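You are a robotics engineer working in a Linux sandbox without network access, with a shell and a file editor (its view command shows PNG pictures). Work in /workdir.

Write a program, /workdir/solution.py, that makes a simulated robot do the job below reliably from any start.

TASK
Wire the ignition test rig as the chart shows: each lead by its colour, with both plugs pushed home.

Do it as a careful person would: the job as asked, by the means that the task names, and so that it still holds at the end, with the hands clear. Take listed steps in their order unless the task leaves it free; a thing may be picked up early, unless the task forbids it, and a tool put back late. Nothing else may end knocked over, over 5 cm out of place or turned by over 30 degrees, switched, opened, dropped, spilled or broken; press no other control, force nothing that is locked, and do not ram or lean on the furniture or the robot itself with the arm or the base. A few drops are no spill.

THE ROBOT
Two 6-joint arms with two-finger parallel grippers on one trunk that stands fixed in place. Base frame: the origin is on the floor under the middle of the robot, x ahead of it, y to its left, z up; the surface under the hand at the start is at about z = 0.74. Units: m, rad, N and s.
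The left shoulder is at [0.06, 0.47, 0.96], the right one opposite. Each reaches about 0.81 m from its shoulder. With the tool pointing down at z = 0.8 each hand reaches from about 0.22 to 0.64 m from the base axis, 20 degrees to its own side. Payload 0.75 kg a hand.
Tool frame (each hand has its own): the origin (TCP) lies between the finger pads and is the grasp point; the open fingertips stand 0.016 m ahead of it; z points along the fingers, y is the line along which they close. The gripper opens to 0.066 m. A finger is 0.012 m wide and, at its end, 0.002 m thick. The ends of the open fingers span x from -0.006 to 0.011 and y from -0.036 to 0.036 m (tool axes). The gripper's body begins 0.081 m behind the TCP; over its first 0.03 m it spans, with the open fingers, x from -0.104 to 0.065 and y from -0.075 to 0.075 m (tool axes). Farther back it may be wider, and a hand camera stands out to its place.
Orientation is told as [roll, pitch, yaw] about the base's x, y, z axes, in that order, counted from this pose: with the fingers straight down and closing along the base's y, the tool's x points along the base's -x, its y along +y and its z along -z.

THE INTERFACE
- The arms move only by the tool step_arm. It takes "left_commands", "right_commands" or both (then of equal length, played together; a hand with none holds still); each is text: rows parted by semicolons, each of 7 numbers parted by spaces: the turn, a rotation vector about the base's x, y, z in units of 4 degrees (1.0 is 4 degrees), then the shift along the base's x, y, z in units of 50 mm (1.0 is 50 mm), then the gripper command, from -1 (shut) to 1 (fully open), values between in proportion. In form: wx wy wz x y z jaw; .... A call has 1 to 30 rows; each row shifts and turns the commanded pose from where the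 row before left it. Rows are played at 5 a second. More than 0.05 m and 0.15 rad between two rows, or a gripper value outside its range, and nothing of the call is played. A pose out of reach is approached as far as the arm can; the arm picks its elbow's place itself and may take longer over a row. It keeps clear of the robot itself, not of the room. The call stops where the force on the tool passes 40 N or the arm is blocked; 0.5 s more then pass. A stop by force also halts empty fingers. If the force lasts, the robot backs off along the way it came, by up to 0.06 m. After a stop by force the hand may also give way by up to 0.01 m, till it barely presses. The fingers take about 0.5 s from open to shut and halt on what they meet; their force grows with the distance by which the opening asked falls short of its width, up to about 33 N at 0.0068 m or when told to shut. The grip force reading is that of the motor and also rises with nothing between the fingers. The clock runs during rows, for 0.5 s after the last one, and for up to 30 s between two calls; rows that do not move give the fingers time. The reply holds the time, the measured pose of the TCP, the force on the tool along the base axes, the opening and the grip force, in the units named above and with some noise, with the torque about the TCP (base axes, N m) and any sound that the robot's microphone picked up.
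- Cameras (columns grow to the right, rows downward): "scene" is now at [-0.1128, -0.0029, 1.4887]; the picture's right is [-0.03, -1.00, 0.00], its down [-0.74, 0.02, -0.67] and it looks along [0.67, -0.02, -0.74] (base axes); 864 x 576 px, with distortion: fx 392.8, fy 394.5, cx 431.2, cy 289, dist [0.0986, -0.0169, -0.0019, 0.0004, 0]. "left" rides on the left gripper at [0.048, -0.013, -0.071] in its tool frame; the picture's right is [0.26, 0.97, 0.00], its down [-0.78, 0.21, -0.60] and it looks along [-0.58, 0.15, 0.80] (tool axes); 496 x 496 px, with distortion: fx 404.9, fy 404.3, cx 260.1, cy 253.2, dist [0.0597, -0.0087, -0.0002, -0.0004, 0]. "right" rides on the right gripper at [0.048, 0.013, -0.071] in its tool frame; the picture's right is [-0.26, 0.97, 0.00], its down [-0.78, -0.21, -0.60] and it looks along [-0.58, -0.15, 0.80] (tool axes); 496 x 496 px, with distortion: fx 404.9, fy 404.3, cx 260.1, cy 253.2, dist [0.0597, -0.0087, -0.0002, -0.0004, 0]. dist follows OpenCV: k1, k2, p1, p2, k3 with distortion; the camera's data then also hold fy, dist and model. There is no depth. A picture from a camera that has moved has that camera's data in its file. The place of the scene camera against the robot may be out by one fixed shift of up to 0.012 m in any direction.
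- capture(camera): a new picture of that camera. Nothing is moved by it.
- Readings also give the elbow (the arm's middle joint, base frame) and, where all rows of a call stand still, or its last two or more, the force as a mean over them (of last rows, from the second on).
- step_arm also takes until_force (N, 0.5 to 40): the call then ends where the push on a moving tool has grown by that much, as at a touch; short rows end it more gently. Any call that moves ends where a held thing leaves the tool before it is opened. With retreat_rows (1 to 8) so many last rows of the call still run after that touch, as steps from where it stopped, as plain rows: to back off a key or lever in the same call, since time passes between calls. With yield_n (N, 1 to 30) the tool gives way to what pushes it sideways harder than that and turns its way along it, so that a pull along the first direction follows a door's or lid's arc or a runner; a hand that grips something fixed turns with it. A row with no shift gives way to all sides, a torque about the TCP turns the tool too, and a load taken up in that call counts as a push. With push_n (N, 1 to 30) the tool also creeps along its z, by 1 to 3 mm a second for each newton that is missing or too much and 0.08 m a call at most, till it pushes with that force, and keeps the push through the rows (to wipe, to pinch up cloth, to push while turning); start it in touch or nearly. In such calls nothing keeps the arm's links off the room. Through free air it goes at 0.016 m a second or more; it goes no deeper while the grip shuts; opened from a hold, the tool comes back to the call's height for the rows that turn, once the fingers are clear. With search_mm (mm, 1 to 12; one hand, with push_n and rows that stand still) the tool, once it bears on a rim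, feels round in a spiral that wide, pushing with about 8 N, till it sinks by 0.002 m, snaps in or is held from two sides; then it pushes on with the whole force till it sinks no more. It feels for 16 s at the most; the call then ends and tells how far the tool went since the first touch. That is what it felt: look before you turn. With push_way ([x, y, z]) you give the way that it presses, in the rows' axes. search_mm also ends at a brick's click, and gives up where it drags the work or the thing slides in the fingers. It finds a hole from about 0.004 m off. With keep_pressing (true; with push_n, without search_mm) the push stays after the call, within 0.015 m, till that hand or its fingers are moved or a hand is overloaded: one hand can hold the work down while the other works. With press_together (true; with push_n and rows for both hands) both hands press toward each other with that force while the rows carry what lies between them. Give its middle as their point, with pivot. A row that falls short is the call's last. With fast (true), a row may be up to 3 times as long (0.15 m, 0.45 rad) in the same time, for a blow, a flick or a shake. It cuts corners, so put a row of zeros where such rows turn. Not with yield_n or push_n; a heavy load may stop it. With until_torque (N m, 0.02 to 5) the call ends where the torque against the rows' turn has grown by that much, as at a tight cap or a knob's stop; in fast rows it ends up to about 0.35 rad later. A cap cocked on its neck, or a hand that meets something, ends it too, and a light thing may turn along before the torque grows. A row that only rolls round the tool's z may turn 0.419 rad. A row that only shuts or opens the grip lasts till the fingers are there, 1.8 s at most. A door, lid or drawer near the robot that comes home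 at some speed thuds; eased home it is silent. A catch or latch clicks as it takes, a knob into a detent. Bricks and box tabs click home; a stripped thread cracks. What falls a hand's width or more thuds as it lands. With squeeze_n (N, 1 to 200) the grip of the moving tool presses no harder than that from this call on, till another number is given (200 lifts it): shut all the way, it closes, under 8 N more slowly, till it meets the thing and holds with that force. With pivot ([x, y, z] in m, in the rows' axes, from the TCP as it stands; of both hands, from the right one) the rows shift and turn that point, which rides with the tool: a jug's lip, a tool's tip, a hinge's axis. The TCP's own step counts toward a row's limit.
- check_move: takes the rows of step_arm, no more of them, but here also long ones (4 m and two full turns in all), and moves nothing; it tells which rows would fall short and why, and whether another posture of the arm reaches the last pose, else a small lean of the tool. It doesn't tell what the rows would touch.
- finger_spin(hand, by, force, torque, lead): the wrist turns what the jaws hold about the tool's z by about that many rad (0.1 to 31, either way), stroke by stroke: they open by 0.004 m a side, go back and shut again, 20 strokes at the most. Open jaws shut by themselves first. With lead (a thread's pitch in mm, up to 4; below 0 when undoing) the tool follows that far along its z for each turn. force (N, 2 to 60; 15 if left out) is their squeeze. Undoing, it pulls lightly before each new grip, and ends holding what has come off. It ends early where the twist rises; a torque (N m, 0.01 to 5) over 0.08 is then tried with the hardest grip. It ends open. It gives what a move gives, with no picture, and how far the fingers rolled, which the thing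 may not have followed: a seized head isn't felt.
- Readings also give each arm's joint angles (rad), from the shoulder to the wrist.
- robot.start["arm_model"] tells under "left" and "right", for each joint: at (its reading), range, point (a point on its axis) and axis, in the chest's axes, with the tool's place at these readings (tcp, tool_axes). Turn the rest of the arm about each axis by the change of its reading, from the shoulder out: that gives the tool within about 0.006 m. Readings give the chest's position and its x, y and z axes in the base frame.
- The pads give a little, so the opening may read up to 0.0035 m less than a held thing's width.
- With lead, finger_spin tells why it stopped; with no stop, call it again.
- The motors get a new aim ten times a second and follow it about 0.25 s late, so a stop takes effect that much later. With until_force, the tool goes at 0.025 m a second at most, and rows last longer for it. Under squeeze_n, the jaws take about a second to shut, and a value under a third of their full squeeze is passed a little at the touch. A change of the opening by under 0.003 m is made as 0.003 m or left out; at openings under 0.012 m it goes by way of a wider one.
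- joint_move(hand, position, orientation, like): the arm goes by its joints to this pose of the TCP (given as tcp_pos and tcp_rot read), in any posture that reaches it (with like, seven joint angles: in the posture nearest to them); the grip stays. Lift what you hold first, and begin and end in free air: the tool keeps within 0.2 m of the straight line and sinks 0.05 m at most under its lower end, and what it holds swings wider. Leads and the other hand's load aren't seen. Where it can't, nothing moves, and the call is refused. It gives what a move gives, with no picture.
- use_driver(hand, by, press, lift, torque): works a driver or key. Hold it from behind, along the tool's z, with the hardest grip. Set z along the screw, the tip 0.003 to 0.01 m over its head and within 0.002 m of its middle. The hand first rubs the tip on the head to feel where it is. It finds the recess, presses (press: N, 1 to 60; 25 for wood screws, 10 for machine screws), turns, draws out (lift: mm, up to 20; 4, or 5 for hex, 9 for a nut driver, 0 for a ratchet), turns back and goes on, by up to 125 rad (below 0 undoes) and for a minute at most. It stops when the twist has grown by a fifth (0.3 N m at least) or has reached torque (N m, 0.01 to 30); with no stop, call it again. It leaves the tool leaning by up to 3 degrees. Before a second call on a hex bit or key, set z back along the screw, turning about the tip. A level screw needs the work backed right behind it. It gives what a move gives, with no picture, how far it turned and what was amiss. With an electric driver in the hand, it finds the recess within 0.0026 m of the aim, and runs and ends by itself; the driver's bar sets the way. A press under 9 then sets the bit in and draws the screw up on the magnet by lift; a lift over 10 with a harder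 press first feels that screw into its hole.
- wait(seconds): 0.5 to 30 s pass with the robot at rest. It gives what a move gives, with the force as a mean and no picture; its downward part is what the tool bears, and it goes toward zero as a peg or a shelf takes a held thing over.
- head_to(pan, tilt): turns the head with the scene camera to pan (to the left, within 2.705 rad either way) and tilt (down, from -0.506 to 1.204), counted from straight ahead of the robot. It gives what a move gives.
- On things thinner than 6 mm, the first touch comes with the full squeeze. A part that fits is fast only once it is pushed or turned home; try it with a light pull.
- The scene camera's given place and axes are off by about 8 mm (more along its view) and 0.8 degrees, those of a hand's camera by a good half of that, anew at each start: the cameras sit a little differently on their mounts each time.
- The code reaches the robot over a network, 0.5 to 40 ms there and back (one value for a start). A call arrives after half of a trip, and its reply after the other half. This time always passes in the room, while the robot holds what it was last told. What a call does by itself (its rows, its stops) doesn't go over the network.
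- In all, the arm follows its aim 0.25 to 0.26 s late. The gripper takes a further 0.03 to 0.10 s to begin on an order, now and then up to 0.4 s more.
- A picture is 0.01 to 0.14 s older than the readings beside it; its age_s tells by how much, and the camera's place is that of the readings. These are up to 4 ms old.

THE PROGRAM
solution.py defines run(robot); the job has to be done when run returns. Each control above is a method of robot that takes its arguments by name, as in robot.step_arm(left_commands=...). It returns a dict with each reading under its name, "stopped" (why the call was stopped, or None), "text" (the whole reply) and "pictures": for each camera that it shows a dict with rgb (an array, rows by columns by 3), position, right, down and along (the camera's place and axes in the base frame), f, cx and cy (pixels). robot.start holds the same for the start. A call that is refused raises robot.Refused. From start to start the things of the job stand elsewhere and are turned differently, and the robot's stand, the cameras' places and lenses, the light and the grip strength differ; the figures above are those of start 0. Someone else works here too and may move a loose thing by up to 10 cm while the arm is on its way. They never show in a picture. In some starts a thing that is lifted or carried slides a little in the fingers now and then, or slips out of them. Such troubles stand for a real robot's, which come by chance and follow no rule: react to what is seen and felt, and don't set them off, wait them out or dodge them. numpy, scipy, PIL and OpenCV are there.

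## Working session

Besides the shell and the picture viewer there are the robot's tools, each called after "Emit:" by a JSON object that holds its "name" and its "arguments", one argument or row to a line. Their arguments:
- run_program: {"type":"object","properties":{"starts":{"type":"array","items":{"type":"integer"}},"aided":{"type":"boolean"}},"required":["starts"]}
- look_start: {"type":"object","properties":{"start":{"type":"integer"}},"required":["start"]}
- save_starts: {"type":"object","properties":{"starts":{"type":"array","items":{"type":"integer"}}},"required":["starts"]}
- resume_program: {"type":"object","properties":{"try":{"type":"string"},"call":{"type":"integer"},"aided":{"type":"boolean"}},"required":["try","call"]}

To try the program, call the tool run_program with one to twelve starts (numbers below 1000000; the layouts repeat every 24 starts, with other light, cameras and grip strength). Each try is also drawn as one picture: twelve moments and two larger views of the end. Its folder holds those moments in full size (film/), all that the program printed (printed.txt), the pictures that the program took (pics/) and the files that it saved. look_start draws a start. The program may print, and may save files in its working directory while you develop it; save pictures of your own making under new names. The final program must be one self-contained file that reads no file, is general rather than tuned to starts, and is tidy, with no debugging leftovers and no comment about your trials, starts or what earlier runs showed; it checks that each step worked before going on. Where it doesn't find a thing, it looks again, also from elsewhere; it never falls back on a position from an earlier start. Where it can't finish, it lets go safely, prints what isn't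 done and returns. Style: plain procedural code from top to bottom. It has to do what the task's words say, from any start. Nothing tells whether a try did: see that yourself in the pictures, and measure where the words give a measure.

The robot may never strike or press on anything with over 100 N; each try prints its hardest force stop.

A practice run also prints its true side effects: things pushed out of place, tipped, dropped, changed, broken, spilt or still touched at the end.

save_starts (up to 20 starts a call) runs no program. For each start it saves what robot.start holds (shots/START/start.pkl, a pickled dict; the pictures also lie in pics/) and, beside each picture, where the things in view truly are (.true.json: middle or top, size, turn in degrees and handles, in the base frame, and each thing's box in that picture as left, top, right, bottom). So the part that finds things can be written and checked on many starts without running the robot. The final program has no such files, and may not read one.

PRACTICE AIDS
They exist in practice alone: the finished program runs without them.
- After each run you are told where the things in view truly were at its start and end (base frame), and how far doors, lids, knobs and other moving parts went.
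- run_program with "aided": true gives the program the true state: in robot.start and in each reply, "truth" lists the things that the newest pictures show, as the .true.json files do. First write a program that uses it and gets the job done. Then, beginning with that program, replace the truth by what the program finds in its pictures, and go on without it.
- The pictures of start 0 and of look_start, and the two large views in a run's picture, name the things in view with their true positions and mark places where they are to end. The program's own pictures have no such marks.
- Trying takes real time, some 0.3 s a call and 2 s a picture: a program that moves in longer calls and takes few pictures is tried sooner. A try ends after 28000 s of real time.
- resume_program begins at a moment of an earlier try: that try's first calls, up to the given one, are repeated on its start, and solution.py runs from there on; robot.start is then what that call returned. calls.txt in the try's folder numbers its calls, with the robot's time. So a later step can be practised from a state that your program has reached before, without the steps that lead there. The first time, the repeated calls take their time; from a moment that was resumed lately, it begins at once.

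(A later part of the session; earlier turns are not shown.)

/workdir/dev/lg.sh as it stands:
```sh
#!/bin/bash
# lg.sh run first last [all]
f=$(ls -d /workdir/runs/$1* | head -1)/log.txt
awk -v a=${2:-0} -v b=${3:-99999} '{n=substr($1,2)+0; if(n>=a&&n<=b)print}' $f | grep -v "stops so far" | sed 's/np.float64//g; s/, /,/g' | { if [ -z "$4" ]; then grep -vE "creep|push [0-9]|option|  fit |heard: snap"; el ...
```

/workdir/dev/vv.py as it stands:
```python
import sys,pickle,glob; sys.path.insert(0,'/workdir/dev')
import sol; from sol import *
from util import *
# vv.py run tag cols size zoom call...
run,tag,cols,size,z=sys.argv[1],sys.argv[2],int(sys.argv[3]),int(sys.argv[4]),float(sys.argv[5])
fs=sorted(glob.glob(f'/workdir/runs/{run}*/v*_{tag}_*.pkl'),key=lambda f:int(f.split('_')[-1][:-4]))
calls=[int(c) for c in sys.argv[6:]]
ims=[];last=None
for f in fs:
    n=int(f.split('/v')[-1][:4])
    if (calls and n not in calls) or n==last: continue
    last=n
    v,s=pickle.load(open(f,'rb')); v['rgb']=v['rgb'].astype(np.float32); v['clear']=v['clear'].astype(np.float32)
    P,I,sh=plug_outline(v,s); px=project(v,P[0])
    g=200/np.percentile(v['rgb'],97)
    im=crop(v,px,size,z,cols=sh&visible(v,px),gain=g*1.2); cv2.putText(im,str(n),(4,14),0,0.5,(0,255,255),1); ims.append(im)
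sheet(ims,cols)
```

View /workdir/dev/a.png

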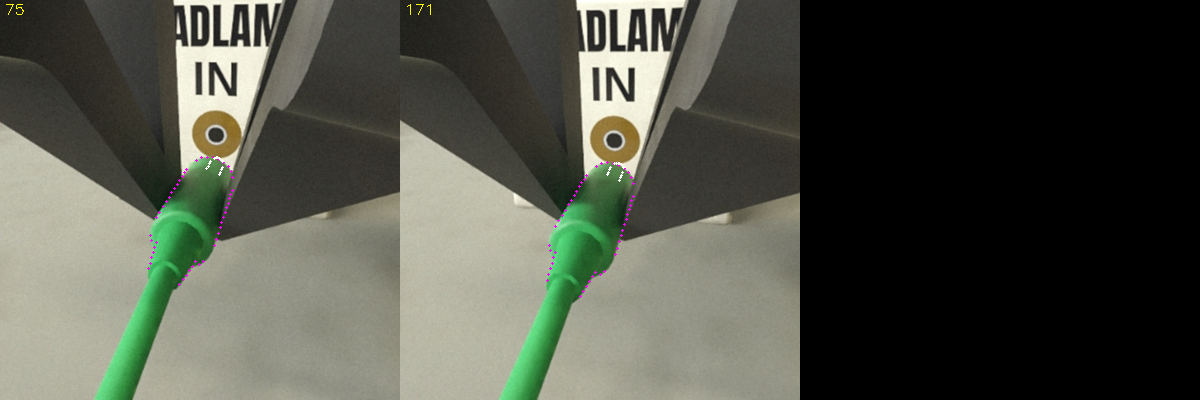

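View /workdir/runs/024_start33/film.png

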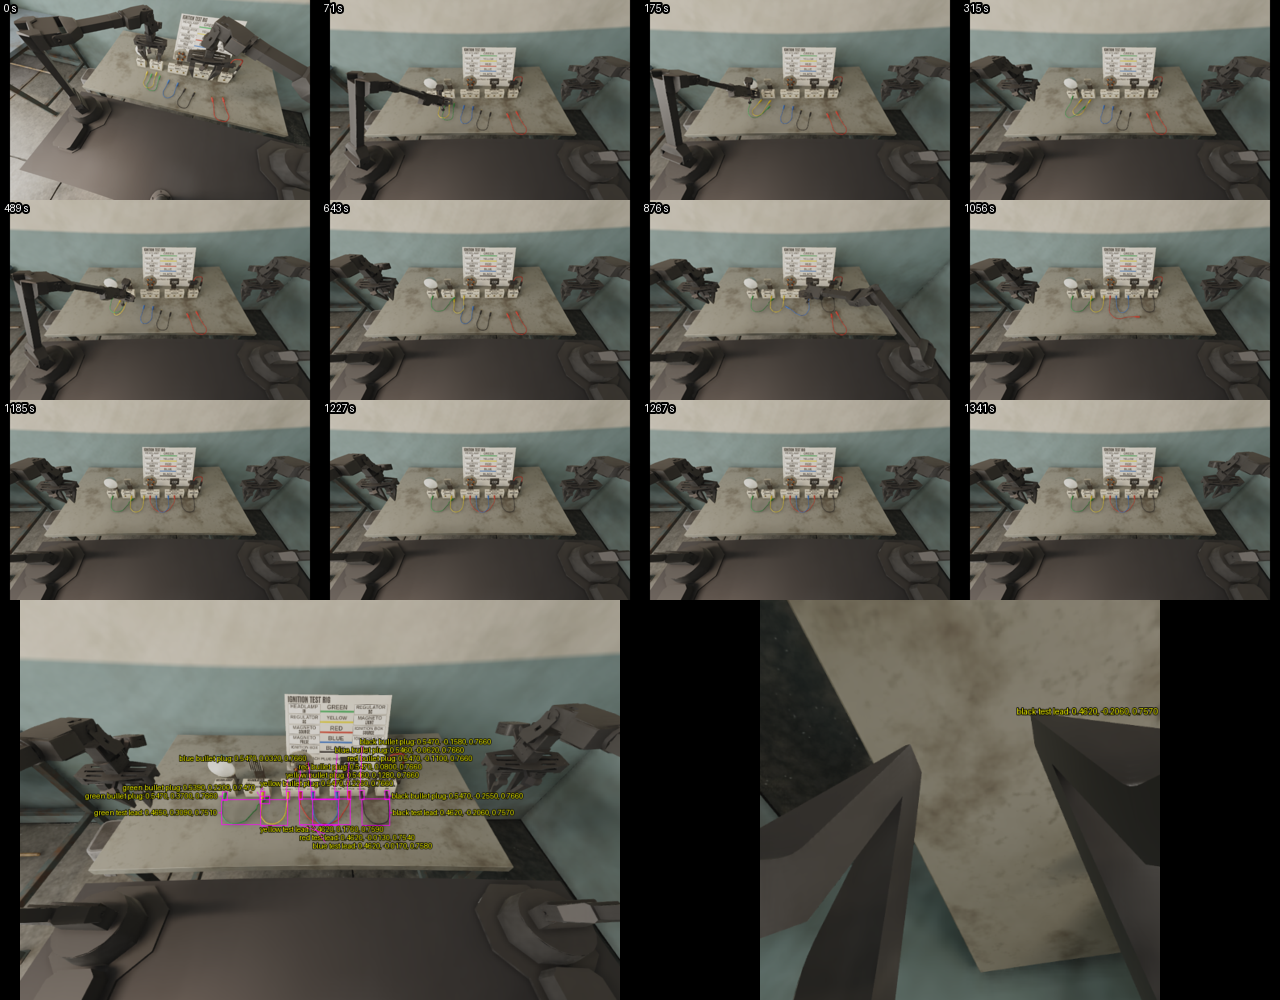

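```bash
cd /workdir && cat > dev/pp.py <<'E'
import sys,re,glob,numpy as np
def nums(s): return [float(x) for x in re.findall(r'-?\d+\.?\d*(?:e-?\d+)?',s.replace('np.float64',''))]
for d in sorted(sum([glob.glob(f'/workdir/runs/{p}*') for p in sys.argv[1:]],[])):
    job=None;seq=[];first=False
    for l in open(d+'/log.txt'):
        w=l.split()
        if 'JOB' in l: job=f"{w[2][:3]}{w[3]}{w[4][0]} {w[6]:4} {float(w[8]):5.2f}"
        elif 'held share' in l: pitch=nums(l.split('expected')[0])[-1]; gx=nums(l.split('share')[1])[1]
        elif ' truth ' in l: tr=nums(l.split('truth')[1])
        elif 'at hole' in l: q=nums(l.split(' q ')[1]); at=nums(l.split('hole')[1])[:3]; seq=[];first=True
        elif re.search(r'push \d',l): seq.append(nums(l.split('push')[1]))
        elif 'pushed' in l and first:
            first=False
            s=np.array(seq); 
            if s[-1,1]<4: continue
            sn=w[6]=='True'
            k=len(s)-(3 if sn else 1)
            def at_(f):
                i=min(int(f/2)-1,k); return '%4.1f %4.1f %4.1f'%tuple(s[i,1:4])
            sl=np.polyfit(s[:k+1,0],-s[:k+1,4],1)
            print(d[-9:],w[0].ljust(6),job,'q3 %5.2f q4 %5.2f'%(q[3],q[4]),'gx %4.1f p %5.2f'%(gx,pitch),'| at %4.1f %4.1f |'%(at[1],at[2]),at_(8),'|',at_(14),'|',at_(28),'| F%2d%s'%(s[k,0],'*' if sn else ' '),'sl %.2f'%sl[0],'fz %5.1f fy %5.1f'%(s[max(k-2,0):k+1,6].mean(),s[max(k-2,0):k+1,5].mean()))
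E
python3 dev/pp.py 024 021 | sort -k3.4,3.5 -s | cut -c1-190
```

```text
4_start12 [1492] bla8r 0.45 -0.00 q3 -0.94 q4  0.33 gx -0.5 p -0.04 | at  0.4 -0.6 |  2.6 -0.2 -0.8 |  5.5 -0.3  1.1 |  7.1 -0.3  1.4 | F28  sl 0.99 fz  -1.8 fy  -2.2
4_start12 [2065] bla8r 0.58 -0.00 q3  1.39 q4 -0.46 gx -0.9 p -0.12 | at -0.3 -0.8 |  3.6 -1.1 -1.9 |  6.2 -1.4 -2.0 | 10.0 -1.0 -0.4 | F22* sl 0.80 fz  -4.9 fy  -1.5
4_start24 [1088] bla9r 0.45 -0.00 q3 -0.83 q4  0.28 gx  1.5 p -0.03 | at  0.3 -0.4 |  2.0 -0.3 -0.5 |  5.9 -0.3  0.5 |  8.4 -0.6  1.6 | F28  sl 0.99 fz   0.3 fy  -3.2
4_start24 [1177] bla9r 0.58 -0.15 q3 -1.11 q4  0.42 gx  3.1 p  0.05 | at  0.9  0.5 |  4.9 -0.0  1.1 |  7.5 -0.2  0.9 | 10.5 -0.4  1.4 | F22* sl 0.79 fz  -1.1 fy  -2.9
21_start9 [94]   bla9r 0.4  -0.00 q3 -0.35 q4  0.54 gx -0.3 p  0.03 | at  0.4 -0.5 |  7.0 -0.3  0.7 |  8.1 -0.3  0.7 |  8.1 -0.3  0.7 | F14* sl 1.49 fz   3.0 fy  -6.6
24_start7 [97]   blu6r 0.45 -0.00 q3 -0.48 q4  0.77 gx  7.3 p  0.04 | at  0.4 -0.6 |  6.3  0.6  0.6 |  7.5  1.0  0.2 |  8.1  1.3  0.2 | F16* sl 1.05 fz   1.5 fy  -7.2
21_start9 [1305] red4l 0.4  -0.15 q3 -0.26 q4  0.75 gx  3.2 p  0.01 | at  0.6 -0.6 |  5.5 -0.5  0.3 |  7.8 -0.9  0.4 | 10.1 -0.8  1.2 | F17* sl 1.01 fz  -0.9 fy   8.5
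4_start33 [1130] red4l 0.45  0.00 q3 -0.38 q4  0.94 gx -1.8 p  0.05 | at -1.3  0.3 |  5.6 -0.3  0.7 |  7.7 -1.0  0.6 | 10.5 -1.0  1.0 | F16* sl 0.54 fz  -0.3 fy   6.2
21_start9 [1369] red7r 0.4  -0.00 q3 -0.39 q4  0.79 gx  0.4 p -0.00 | at -0.6 -0.1 |  3.4 -0.1  0.9 |  7.4 -0.3  0.8 |  7.4 -0.3  0.8 | F14* sl 1.03 fz   0.2 fy  -9.2
4_start33 [1194] red7r 0.45 -0.00 q3 -0.44 q4  0.75 gx  7.6 p  0.01 | at -0.6  0.0 |  6.3 -1.0  0.1 |  7.9 -0.9  0.0 |  7.9 -0.9  0.0 | F14* sl 1.16 fz   2.2 fy  -9.5
4_start12 [1235] gre0l 0.58  0.00 q3 -1.54 q4  0.43 gx -1.2 p -0.02 | at  0.1 -0.3 |  3.7 -0.4  0.3 |  6.3 -0.8  0.3 |  8.4 -2.0  0.4 | F28  sl 0.81 fz  -5.4 fy   2.2
21_start0 [602]  red4r 0.4   0.45 q3  0.01 q4  0.51 gx  2.4 p  0.13 | at  0.1  1.9 |  3.0 -0.8  1.0 |  7.6 -1.0  1.0 |  7.6 -1.0  1.0 | F14* sl 1.29 fz   0.2 fy -10.0
21_start0 [664]  red7r 0.4  -0.00 q3 -0.43 q4  0.62 gx  0.2 p  0.01 | at  0.6  0.1 |  2.1 -0.5  0.9 |  4.6 -0.7  0.8 |  7.4 -0.9  1.9 | F17* sl 0.97 fz  -0.1 fy  -7.5
4_start12 [781]  red4r 0.45 -0.00 q3 -0.41 q4  0.88 gx  9.0 p  0.06 | at  0.2 -0.6 |  3.8 -0.4 -0.3 |  7.7 -0.5 -0.2 |  8.6 -0.5 -0.2 | F16* sl 0.95 fz   0.7 fy  -7.9
4_start12 [842]  red7r 0.45 -0.00 q3 -0.59 q4  0.46 gx  0.2 p  0.03 | at  0.8 -0.2 |  5.1 -0.7  0.2 |  7.7 -0.7 -0.0 |  8.4 -0.7 -0.0 | F16* sl 1.11 fz   0.5 fy  -4.1
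4_start24 [723]  red7r 0.45 -0.00 q3 -0.53 q4  0.59 gx  1.6 p  0.03 | at  0.3  0.5 |  5.6  0.0  0.5 |  7.2 -0.4  0.7 |  9.8 -0.4  1.2 | F20* sl 1.02 fz   0.0 fy  -6.4
4_start24 [787]  red4r 0.45  0.45 q3 -0.24 q4  0.41 gx  2.0 p  0.00 | at -0.3 -0.1 |  4.8 -0.5  0.5 |  7.9 -0.5  0.3 |  8.3 -0.6  0.2 | F16* sl 1.34 fz   2.3 fy -13.1
24_start7 [230]  red7r 0.45 -0.00 q3 -0.52 q4  0.67 gx  2.2 p  0.03 | at  0.6 -0.2 |  5.6  0.2  0.4 |  7.5  0.7  0.2 |  9.5  1.1  0.9 | F16* sl 1.03 fz  -1.5 fy  -5.2
24_start7 [335]  red4r 0.45  0.45 q3 -0.14 q4  0.53 gx 17.3 p  0.07 | at  0.9  0.4 |  4.6  1.8  1.3 |  5.2  3.2  1.3 |  5.7  2.3  1.4 | F20  sl 0.24 fz   1.9 fy  -5.0
24_start7 [854]  red4r 0.45  0.45 q3 -0.44 q4  0.44 gx -2.2 p -0.08 | at  0.6  0.2 |  6.3  0.5  0.2 |  7.6  1.3  0.3 |  7.6  1.3  0.3 | F10* sl 0.99 fz   5.5 fy -13.0
21_start0 [395]  yel3l 0.4   0.00 q3 -0.29 q4  0.85 gx  2.5 p  0.03 | at  0.3 -0.5 |  3.7  0.1 -0.1 |  7.6 -0.7  1.4 | 10.0 -0.8  1.6 | F20* sl 1.29 fz   0.1 fy   8.1
21_start9 [660]  yel3l 0.4   0.00 q3 -0.34 q4  0.86 gx  2.8 p  0.04 | at -0.7  0.1 |  3.8 -0.6  0.7 |  7.1 -1.1  1.0 |  7.8 -1.1  1.1 | F17* sl 0.90 fz  -1.6 fy   7.9
21_start9 [730]  yel2l 0.4   0.00 q3 -0.33 q4  0.69 gx  1.8 p  0.05 | at  0.4 -0.6 |  5.2 -0.3  0.6 |  7.4 -0.5  0.4 |  9.8 -0.0  1.2 | F24  sl 0.56 fz  -0.2 fy   5.4
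21_start9 [821]  yel2l 0.4   0.00 q3 -0.35 q4  0.67 gx  1.3 p  0.04 | at  0.1 -1.1 |  5.9 -0.5 -0.1 |  7.1 -0.8  0.0 |  9.8 -1.0 -0.0 | F20  sl 1.05 fz   0.6 fy   6.6
21_start9 [913]  yel2l 0.4   0.00 q3 -0.36 q4  0.65 gx  0.0 p  0.03 | at  0.7  2.0 |  3.3 -0.2  1.1 |  5.9 -0.5  0.9 |  9.5 -0.9  1.3 | F23  sl 1.12 fz  -3.9 fy   7.1
4_start12 [160]  yel2l 0.45  0.00 q3 -0.58 q4  0.73 gx -3.4 p  0.04 | at -0.2  0.5 |  3.6 -0.7  0.6 |  6.6 -1.2  0.7 | 10.8  0.1  1.8 | F28  sl 0.56 fz  -2.8 fy   6.2
4_start24 [392]  yel3l 0.45  0.00 q3 -0.36 q4  0.82 gx -0.9 p  0.03 | at -0.2 -0.0 |  6.7 -0.2  0.1 |  8.1 -0.4 -0.2 |  8.1 -0.4 -0.2 | F12* sl 1.47 fz   2.9 fy  10.6
4_start24 [479]  yel2l 0.45  0.00 q3 -0.55 q4  0.56 gx -1.1 p -0.03 | at -0.4  0.5 |  4.4  0.0  0.3 |  7.0 -0.4  0.2 |  8.9 -0.3  0.5 | F18* sl 0.92 fz  -2.3 fy   4.6
4_start33 [551]  yel3l 0.58  0.00 q3 -0.62 q4  0.70 gx -2.2 p  0.04 | at  0.1  0.5 |  3.7  0.1  0.3 |  6.8 -0.3  0.4 | 10.6  0.5  1.0 | F28  sl 0.49 fz  -2.4 fy   7.3
4_start33 [749]  yel2l 0.58  0.00 q3 -0.76 q4  0.47 gx 10.9 p  0.05 | at  0.2  0.7 |  4.8  0.4  1.1 |  7.7 -0.4  0.9 | 10.3 -0.6  1.3 | F28  sl 0.77 fz  -2.0 fy   2.5
24_start7 [732]  yel3l 0.45  0.00 q3 -0.47 q4  0.76 gx -2.6 p  0.04 | at -0.2 -0.4 |  6.0  0.3  1.0 |  8.0  0.5  0.8 |  8.3  1.0  0.9 | F18* sl 0.91 fz   0.2 fy   5.9
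24_start7 [794]  yel2l 0.45  0.00 q3 -0.90 q4  0.45 gx -2.0 p -0.10 | at  0.3  0.3 |  3.2  0.3  0.3 |  6.1  0.6  0.5 | 10.0  1.0  1.0 | F24* sl 0.85 fz  -3.4 fy   3.5
4_start33 [98]   gre0l 0.58  0.15 q3 -1.12 q4  0.38 gx  1.5 p  0.02 | at  1.1 -0.2 |  4.5  0.1  1.2 |  5.9 -0.2  1.2 |  8.7 -1.1  2.6 | F28  sl 0.93 fz  -1.6 fy   2.7
21_start9 [1076] yel2l 0.4   0.00 q3 -0.33 q4  0.66 gx  0.8 p  0.05 | at  0.1 -0.9 |  6.6 -0.3  0.2 |  8.2 -0.7  0.3 |  8.4 -0.8  0.1 | F15* sl 1.46 fz   0.5 fy   6.8
21_start0 [157]  bla9r 0.4  -0.00 q3 -0.38 q4  0.40 gx -0.1 p  0.07 | at  0.2  1.6 |  5.0 -0.9  1.7 |  7.8 -0.8  1.7 | 10.3 -0.9  2.5 | F20* sl 1.15 fz  -1.1 fy  -4.5
4_start12 [393]  bla9r 0.45 -0.15 q3 -0.86 q4  0.38 gx  3.0 p  0.06 | at -0.5 -0.6 |  3.1 -0.2  0.7 |  7.3 -0.5  1.5 | 11.0 -0.4  1.9 | F28  sl 1.12 fz  -1.4 fy  -3.8
4_start24 [121]  bla9r 0.45 -0.00 q3 -0.71 q4  0.30 gx  0.2 p -0.01 | at -0.5 -0.3 |  5.8 -0.3  0.4 |  8.2 -0.1  0.5 | 10.2 -0.6  0.6 | F18* sl 0.76 fz   0.0 fy  -1.5
4_start24 [186]  bla8r 0.45 -0.00 q3 -0.69 q4  0.46 gx  0.7 p -0.02 | at  0.4 -0.5 |  2.1 -0.4 -1.1 |  6.4 -0.7  0.3 | 10.7 -0.6  0.8 | F28  sl 1.08 fz  -2.2 fy  -5.5
4_start24 [931]  bla8r 0.45 -0.00 q3 -0.73 q4  0.44 gx  0.5 p -0.03 | at -0.1 -0.3 |  5.7 -0.3  0.3 |  7.6 -0.4  0.3 | 10.4 -0.7  0.6 | F16* sl 0.90 fz   1.3 fy  -5.3
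4_start24 [997]  bla9r 0.45 -0.00 q3 -0.52 q4  0.35 gx -2.2 p  0.06 | at  0.9  0.2 |  5.0 -0.4  0.8 |  7.5 -0.5  0.9 | 13.6 -0.5  2.6 | F28  sl 1.02 fz  -1.2 fy  -4.2
4_start33 [825]  bla9r 0.45 -0.00 q3 -0.43 q4  0.49 gx  1.6 p  0.04 | at -0.1 -0.4 |  5.6 -0.1  0.6 |  8.4 -0.3  0.4 |  8.4 -0.3  0.4 | F14* sl 1.21 fz   1.5 fy  -5.0
4_start33 [889]  bla8r 0.45 -0.00 q3 -0.44 q4  0.66 gx  2.6 p  0.03 | at -0.6 -1.3 |  5.2 -0.5 -0.2 |  7.9 -0.8 -0.2 | 10.6 -0.9  0.3 | F16* sl 0.90 fz   0.4 fy  -7.9
24_start7 [477]  bla9r 0.45 -0.00 q3 -0.61 q4  0.38 gx -2.2 p  0.01 | at -0.9  0.1 |  5.6  0.2  0.5 |  7.1  0.4  0.4 |  9.7  0.8  0.4 | F24* sl 0.93 fz  -4.7 fy  -3.6
24_start7 [545]  bla8r 0.45 -0.00 q3 -1.01 q4  0.47 gx -1.2 p -0.12 | at -0.2  0.5 |  3.2  0.5  0.3 |  6.4  0.8  0.3 |  8.5  1.1  0.6 | F22* sl 0.76 fz  -4.1 fy  -1.9
21_start0 [265]  blu6r 0.4  -0.00 q3 -0.37 q4  0.74 gx  1.1 p  0.10 | at -0.0 -0.4 |  3.9 -0.3  0.1 |  7.6 -0.8  0.4 |  7.8 -0.6  0.4 | F15* sl 1.16 fz   0.5 fy  -8.1
21_start0 [330]  blu5r 0.4   0.15 q3 -0.28 q4  0.77 gx -0.9 p  0.03 | at  0.1  0.6 |  5.0 -0.7  0.2 |  7.7 -0.7  0.2 |  8.6 -0.8  0.5 | F15* sl 0.83 fz  -0.2 fy  -9.8
4_start12 [265]  blu6r 0.45 -0.00 q3 -0.56 q4  0.55 gx  1.9 p  0.03 | at -0.0 -0.4 |  5.6 -1.0 -0.1 |  8.4 -1.0 -0.2 |  8.4 -1.0 -0.2 | F14* sl 0.81 fz   0.8 fy  -5.9
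4_start12 [328]  blu5r 0.45 -0.00 q3 -0.44 q4  0.76 gx -0.9 p  0.03 | at -0.2 -0.0 |  5.4 -0.3  0.3 |  7.8 -0.7  0.2 |  8.4 -0.8 -0.0 | F16* sl 1.18 fz  -0.6 fy -10.8
4_start24 [262]  blu6r 0.45 -0.00 q3 -0.47 q4  0.70 gx  2.2 p  0.04 | at -0.1  0.4 |  5.2 -0.7  0.9 |  7.4 -0.6  0.7 | 11.0 -0.6  1.4 | F20* sl 0.96 fz  -2.0 fy  -6.1
4_start24 [327]  blu5r 0.45  0.15 q3 -0.38 q4  0.73 gx -0.4 p  0.02 | at  0.5 -0.2 |  6.7 -0.3  0.4 |  8.1 -0.5  0.0 |  8.1 -0.5  0.0 | F14* sl 1.29 fz   4.1 fy -14.5
4_start33 [952]  blu6r 0.58 -0.00 q3 -0.58 q4  0.80 gx  0.6 p  0.03 | at  0.4 -0.4 |  5.8 -0.2 -0.2 |  7.8 -0.5 -0.2 |  7.8 -0.5 -0.2 | F14* sl 1.13 fz   0.6 fy -10.0
24_start7 [163]  blu5r 0.45  0.15 q3 -0.37 q4  0.82 gx -2.0 p  0.03 | at -0.7 -0.2 |  3.8  0.3  0.7 |  6.9  1.0  0.7 |  9.7 -0.1  0.6 | F22  sl 0.47 fz  -2.4 fy  -5.8
21_start9 [178]  gre0l 0.4   0.00 q3 -0.23 q4  0.48 gx  2.0 p  0.04 | at  0.0 -0.5 |  4.0 -0.3  0.2 |  6.8 -0.5  0.4 |  7.0 -0.6  0.2 | F17  sl 1.95 fz  -0.1 fy   3.4
21_start9 [258]  gre0l 0.4   0.00 q3 -0.22 q4  0.48 gx  1.9 p  0.05 | at -0.2  0.2 |  5.2 -0.6  0.5 |  5.6 -0.6  0.1 |  5.7 -0.6  0.1 | F15  sl 1.88 fz   0.7 fy   3.3
21_start9 [342]  gre0l 0.4   0.00 q3 -0.22 q4  0.49 gx  1.5 p  0.06 | at  0.2  1.5 |  3.3 -0.2  1.1 |  5.9 -0.1  2.1 |  6.0 -0.0  2.5 | F21  sl 1.03 fz   0.1 fy   2.9
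21_start9 [496]  gre0l 0.4   0.00 q3 -0.24 q4  0.48 gx  1.0 p  0.03 | at  0.6 -1.1 |  5.1 -0.7  0.1 |  6.9 -0.5 -0.2 |  6.9 -0.5 -0.2 | F14  sl 0.73 fz   1.7 fy   2.9
21_start9 [593]  gre1l 0.4   0.00 q3 -0.36 q4  0.57 gx  1.3 p  0.03 | at  0.5 -0.1 |  5.5 -0.5  0.7 |  7.7 -0.7  0.2 |  9.9 -0.6  0.9 | F17* sl 1.00 fz  -2.1 fy   4.2
4_start12 [908]  gre1l 0.45  0.00 q3 -0.62 q4  0.63 gx -1.7 p  0.04 | at -0.1  0.5 |  3.9 -0.6  0.3 |  7.1 -1.0  0.5 |  9.3 -1.7  0.6 | F22* sl 0.88 fz  -3.9 fy   3.9
4_start12 [976]  gre0l 0.58  0.00 q3 -1.29 q4  0.40 gx -0.8 p  0.03 | at -0.8 -0.3 |  3.8 -0.4  0.4 |  6.5 -0.9  0.3 |  9.6 -1.9  0.4 | F28  sl 0.87 fz  -6.5 fy   0.7
4_start24 [548]  gre0l 0.58  0.15 q3 -1.16 q4  0.42 gx -0.2 p  0.01 | at  0.4 -0.0 |  4.9  0.2 -0.0 |  7.1 -0.1 -0.1 | 10.1 -0.2  0.1 | F28  sl 0.91 fz  -4.7 fy   2.4
4_start24 [625]  gre1l 0.45  0.00 q3 -0.40 q4  0.52 gx -5.1 p  0.06 | at -0.1  0.1 |  5.0 -0.2  0.5 |  7.4 -0.2  0.2 |  8.0 -0.4 -0.1 | F18* sl 1.04 fz  -1.4 fy   4.5
4_start33 [226]  gre0l 0.58  0.15 q3 -1.24 q4  0.37 gx -1.5 p -0.00 | at -0.5  0.2 |  5.0 -0.4  0.4 |  7.1 -0.6  0.9 |  9.8 -0.5  0.6 | F22* sl 0.85 fz  -1.8 fy   2.0
4_start33 [295]  gre1l 0.45  0.00 q3 -0.41 q4  0.52 gx  1.1 p  0.04 | at -0.4 -0.9 |  3.9 -0.1  0.5 |  6.1 -0.2  0.7 |  7.8  0.2  1.5 | F28  sl 0.62 fz  -1.3 fy   2.9
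4_start33 [390]  gre1l 0.45  0.00 q3 -0.62 q4  0.43 gx  0.4 p -0.05 | at  0.5 -0.0 |  2.1 -0.3  0.3 |  5.4 -0.5  1.1 |  7.7 -1.2  1.1 | F28  sl 1.05 fz  -1.2 fy   2.9
4_start33 [482]  gre1l 0.45  0.00 q3 -0.68 q4  0.41 gx  3.7 p -0.05 | at -0.2 -0.4 |  3.0 -0.3  0.4 |  6.9 -0.8 -0.0 |  7.9 -1.0 -0.1 | F16* sl 1.03 fz  -0.2 fy   4.5
24_start7 [610]  gre0l 0.58  0.15 q3 -1.40 q4  0.38 gx  2.0 p -0.01 | at -0.6 -0.5 |  4.9 -0.4  0.0 |  6.2  0.0  0.4 |  9.9  0.1  2.3 | F20* sl 0.63 fz  -1.6 fy   1.3
24_start7 [668]  gre1l 0.45  0.00 q3 -0.58 q4  0.45 gx  3.1 p  0.04 | at -0.1 -0.2 |  3.6  0.2  0.9 |  7.5  0.7  1.2 | 10.7  0.7  1.4 | F18* sl 0.84 fz  -0.5 fy   4.1
21_start9 [1198] blu5l 0.4  -0.30 q3 -0.17 q4  0.66 gx  1.3 p -0.00 | at -0.1 -0.5 |  4.9 -0.7  0.8 |  8.0 -1.5  0.7 |  8.0 -1.5  0.7 | F14* sl 1.37 fz   0.8 fy  12.0
4_start33 [1022] blu5l 0.45 -0.30 q3 -0.16 q4  0.67 gx -2.1 p  0.03 | at  0.5 -0.4 |  3.5 -0.6 -0.0 |  5.9 -0.3  0.9 |  8.0 -1.0  0.6 | F18* sl 0.66 fz  -2.3 fy   4.0
21_start9 [1135] blu6r 0.55 -0.00 q3 -0.54 q4  0.81 gx  2.8 p  0.02 | at -0.1 -0.2 |  5.4 -0.4  0.3 |  8.9 -0.6  0.1 |  8.9 -0.6  0.1 | F14* sl 1.17 fz   1.3 fy -12.0
4_start12 [95]   yel3l 0.45  0.00 q3 -0.51 q4  0.98 gx -0.3 p  0.03 | at -0.1  0.1 |  5.1 -0.9  0.8 |  7.3 -1.9  0.4 |  9.7 -2.3  0.5 | F18* sl 0.81 fz  -1.4 fy   6.7
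```

```bash
cd /workdir && cat dev/exp.py dev/e20.py dev/build.py dev/ed.py; W=170 dev/lg.sh 024_start12 960 1010 all | grep -v -E "creep|option"
```

```text
import sys
# exp.py experiment-file state-file [name=value...]: builds solution.py = debug program with run() replaced
import subprocess
subprocess.run(['python3','/workdir/dev/build.py',sys.argv[2]],check=True)
src=open('/workdir/solution.py').read()
src+='\n'+'\n'.join(sys.argv[3:])+'\n'+open(sys.argv[1]).read()+'''
def run(robot):
    bot = {'robot': robot, 'reading': robot.start}
    restore(bot)
    experiment(bot)
'''
open('/workdir/solution.py','w').write(src)
def experiment(bot):
    hand='left'; bot['opening'][hand]=0.0
    grip={'lean':0.4,'state':np.array([0.002,-0.0001,-0.0103,-0.008,0.041])}
    tip=held_point(grip,TIP); hole=tool_point(bot,hand,tip)-np.array([-0.2,0,-0.5])/1000
    ahead,left,_=level_axes(bot['rig']['yaw'])
    q = read_joints(bot, hand)
    jacobian = forward(bot, hand, q + bot['offsets'][hand])[2]
    per_metre = damped_solve(jacobian, np.r_[ahead, 0, 0, 0])
    arm=pose(bot, hand)[1] @ tip
    def pn(f): return jacobian.T @ np.r_[f, np.cross(arm, f)] / STIFFNESS
    st={'sent':np.zeros(6)}
    def depth(): return (tool_point(bot, hand, tip) - hole) @ ahead
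    start=depth()
    def go(forces,tag=''):
        d=depth()
        path=[q+st['sent']]+[q+(d-start+0.0005)*per_metre+pn(f[0]*ahead+f[1]*left+f[2]*UP) for f in forces]
        free=play_path(bot,hand,path); st['sent']=path[-1]-q
        if not free: st['sent']=read_joints(bot,hand)-q
        sn='snap' in bot['reading']['text']
        print(forces[-1],tag,mm(tool_point(bot,hand,tip)-hole),bot['reading'][hand+'_force'],bot['reading'][hand+'_torque'],'' if free else 'STOP','SNAP' if sn else '')
        return sn
    for f in (2,4,6,8,10,12,14): go([(f,0,0)])
    if MODE==0:
        for f in (14,17,20):
            for y,z in ((0,-4),(3,0),(0,4),(-3,0),(0,-8),(6,0),(0,8),(-6,0)):
                if go([(f,y,z)]): return
    if MODE==1:
        for f in (22,26,30,34):
            if go([(f,0,0),(f,0,0),(6,0,0)]): return
    if MODE==2:
        for f in (14,17,20,23,26):
            r=bot['robot'].step_arm(left_commands=';'.join(['0 0 0 0 0 0 -1']*5),push_n=f,push_way=list(ahead)); bot['reading']=r
            print(f,mm(tool_point(bot,hand,tip)-hole),r[hand+'_force'],r['stopped'],'snap' in r['text'])
            if 'snap' in r['text']: return
import sys,re,glob
# build.py [final] [resume-state-file]
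src=''.join(open(f).read() for f in sorted(glob.glob('/workdir/src/s[0-9].py')))
if 'final' in sys.argv:
    out=[]
    for l in src.split('\n'):
        if l.endswith('#D'):
            pass
            continue
        out.append(l)
    src='\n'.join(out).replace('resumed or ','')
else:
    dbg=open('/workdir/src/dbg.py').read()
    if len(sys.argv)>1: dbg=dbg.replace('RESUME = None','RESUME = %r'%open(sys.argv[1],'rb').read())
    src+=dbg
    open('/workdir/dev/sol.py','w').write(src)
open('/workdir/solution.py','w').write(src)
compile(src,'solution.py','exec')
def sub(f,a,b):
    s=open('/workdir/src/'+f).read(); assert s.count(a)==1,(f,a,s.count(a)); open('/workdir/src/'+f,'w').write(s.replace(a,b))
def between(f,a,b,new):
    s=open('/workdir/src/'+f).read(); i=s.index(a); j=s.index(b,i+1) if b else len(s); open('/workdir/src/'+f,'w').write(s[:i]+new+s[j:])
[962]   at hole [0.7,-0.8,-0.3] pressed 0.0 q [ 0.64  0.48  2.09 -1.29  0.4   1.68]
[963]     push 2 [1.1,-0.4,-0.3] [-8.1,3.2,6.3] [0.18,-0.18,0.09] False
[964]     push 4 [2.6,-0.2,0.5] [-8.9,3.0,3.2] [0.05,-0.01,-0.08] False
[965]     push 6 [3.3,-0.3,0.4] [-8.6,1.5,1.8] [0.18,0.02,0.23] False
[966]     push 8 [3.8,-0.4,0.4] [-13.1,5.5,0.4] [-0.16,0.16,-0.27] False
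[967]     push 10 [5.3,-0.8,0.4] [-10.4,1.5,-0.1] [0.05,0.19,0.02] False
[968]     push 12 [5.8,-0.9,0.2] [-14.9,2.5,-1.3] [0.29,0.13,-0.05] False
[969]     push 14 [6.5,-0.9,0.3] [-16.7,3.8,-2.3] [0.24,0.19,-0.11] False
[970]     push 16 [7.3,-0.8,0.1] [-19.2,3.6,0.0] [-0.2,0.31,-0.17] False
[971]     push 18 [7.4,-1.0,0.0] [-20.3,3.1,-2.3] [0.11,0.26,-0.17] False
[972]     push 20 [7.6,-1.0,-0.0] [-22.4,1.8,-4.3] [0.24,0.31,0.09] False
[973]     push 22 [7.9,-1.2,-0.1] [-25.7,2.8,-3.2] [0.31,0.21,-0.05] False
[974]     push 24 [8.2,-1.6,0.1] [-27.0,2.7,-3.8] [0.14,0.28,-0.11] False
[975]     push 26 [9.0,-1.7,0.4] [-25.0,-1.3,-7.8] [0.27,0.36,0.04] False
[976]     push 28 [9.6,-1.9,0.4] [-29.7,0.6,-7.9] [0.18,0.31,-0.12] False
[976]   pushed 28 depth 9.6 snapped False torque [0.18,0.31,-0.12]
[978]     push 2 [9.8,-0.0,0.8] [-4.1,0.7,-0.7] [0.02,-0.21,0.01] False
[979]     push 4 [9.7,-0.1,0.8] [-5.0,1.7,-1.6] [0.09,-0.18,-0.07] False
[980]     push 6 [9.7,-0.3,0.7] [-7.1,1.3,-3.0] [0.14,-0.22,-0.01] False
[981]     push 8 [9.6,-0.5,0.7] [-4.8,-2.7,-4.1] [0.22,0.05,0.16] False
[982]     push 10 [9.8,-0.6,0.5] [-9.9,-0.3,-2.8] [0.26,-0.14,0.08] False
[983]     push 12 [9.9,-0.7,0.7] [-12.6,1.8,-5.8] [-0.15,0.01,-0.29] False
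[984]     push 14 [10.0,-1.0,0.6] [-12.0,-0.7,-7.0] [0.16,0.2,0.02] False
[985]     push 16 [10.0,-1.1,0.5] [-15.4,0.4,-7.5] [0.31,-0.04,0.02] False
[986]     push 18 [10.0,-1.2,0.4] [-16.2,0.1,-8.1] [0.22,0.09,0.03] False
[987]     push 20 [10.1,-1.3,0.3] [-16.7,-2.9,-9.6] [0.15,0.29,-0.02] False
[988]     push 22 [10.2,-1.4,0.3] [-20.3,-0.1,-9.7] [0.35,0.04,-0.05] False
[989]     push 24 [10.3,-1.8,0.5] [-25.4,-0.7,-9.3] [0.03,0.38,-0.14] False
[990]     push 26 [10.2,-1.9,0.3] [-24.2,-1.2,-9.0] [0.26,0.14,-0.06] False
[991]     push 28 [10.4,-2.0,0.4] [-24.2,-2.7,-10.2] [0.13,0.32,-0.03] False
[991]   pushed 28 depth 10.4 snapped False torque [0.13,0.32,-0.03]
[993] STOP left stopped in row 3 (left hand): the force on the tool passed its limit at 44 N (the readings are from after the stop); the commanded pose is now the measure
[994] STOP left stopped in row 3 (left hand): the force on the tool passed its limit at 45 N (the readings are from after the stop); the commanded pose is now the measure
[995] STOP left stopped in row 3 (left hand): the force on the tool passed its limit at 44 N (the readings are from after the stop); the commanded pose is now the measure
[996] STOP left stopped in row 3 (left hand): the force on the tool passed its limit at 42 N (the readings are from after the stop); the commanded pose is now the measure
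[998] SETBACK
[1001] JOB green 0 left lean 0.58 roll 0.0 from [456.5,268.5,746.0] yaw 0.00 score 0.58 cost -1.5 
[1006]   plug merit 0.78 [480.2,264.3,749.4] [-0.06  0.03]
[1006]   no grasp
[1006] SETBACK
[1009] JOB green 0 left lean 0.58 roll 0.0 from [456.5,268.5,746.0] yaw 0.00 score 0.59 cost 1.2 
```

```bash
cd /workdir && W=200 dev/lg.sh 024_start12 914 962; grep -n "STOP" runs/024_start12/log.txt | sed 's/stopped in.*measured one//' | cut -c1-250 | head -20; grep calibration runs/024_start12/log.txt | tail -1 | cut -c1-250; python3 dev/vv.py 024_start12 held 4 400 1.0 | tail -3
```

```text
[914] JOB green 0 left lean 0.58 roll 0.0 from [393.5,235.5,746.0] yaw 0.39 score 0.61 cost -2.0 
[918]   plug merit 1.08 [389.6,235.0,748.3] [0.49 0.05]
[918]   crowding [(0.35),(0.29),(0.21),(0.15),(0.1),(0.06)] along 4.0 nose False
[923]   plug merit 1.07 [387.9,234.0,749.8] [0.47 0.03]
[936]   shut 0.01 seen [387.9,234.0,746.6] grasp [392.0,234.0,747.1]
[949]   touched [-1.1,-0.9,7.5]
[952]   held share 0.72 [-0.8,0.1,-9.2] [-0.017  0.031] expected [-0.4,0.0,-12.1] [0. 0.]
[952]   ring [([0.0,0.7,1.0],(0.44))]
[953]   truth [420.0,264.0,763.0] -believed [-11.5,6.3,-1.3] yaw 0.0 -1.8 tilt 90 1.8 [0.756,0.771]
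[962]   at hole [0.7,-0.8,-0.3] pressed 0.0 q [ 0.64  0.48  2.09 -1.29  0.4   1.68]
99:[160] STOP left  [459.5, 119.6, 778.9] [-3.5, 6.3, -2.0]
133:[203] STOP left  [378.1, 172.5, 823.9] [-4.1, 4.0, 2.2]
134:[205] STOP left  [368.9, 222.0, 816.6] [-3.7, 4.9, 3.6]
735:[993] STOP left  [456.4, 263.7, 778.3] [1.6, -0.3, -3.0]
736:[994] STOP left  [454.7, 263.7, 779.3] [-0.7, 1.9, -1.6]
737:[995] STOP left  [453.7, 263.7, 779.6] [2.2, 0.0, -4.6]
738:[996] STOP left  [453.9, 263.8, 779.6] [2.2, -0.7, -1.5]
940:[1252] STOP left  [454.7, 263.7, 781.3] [-1.7, 0.7, 0.1]
941:[1253] STOP left  [452.5, 263.7, 782.5] [-1.1, 1.6, -0.8]
942:[1254] STOP left  [451.3, 263.8, 783.0] [0.6, 0.0, -3.4]
943:[1255] STOP left  [449.7, 263.6, 784.9] [-5.4, 2.6, 5.2]
1608:[2116] STOP right  [451.6, -29.0, 777.6] [-4.5, -7.6, 1.3]
[36] calibration [469.6, -50.1, 766.0] yaw -0.66 [[-0.7, -0.2, 0.0, 4.4, -4.3, 3.4], [-0.6, 0.7, -0.7, -2.5, 0.3, 3.0]] [np.float64(0.974), np.float64(0.99)] rings [16, 13] errors [1.  1.3 1.6]
```

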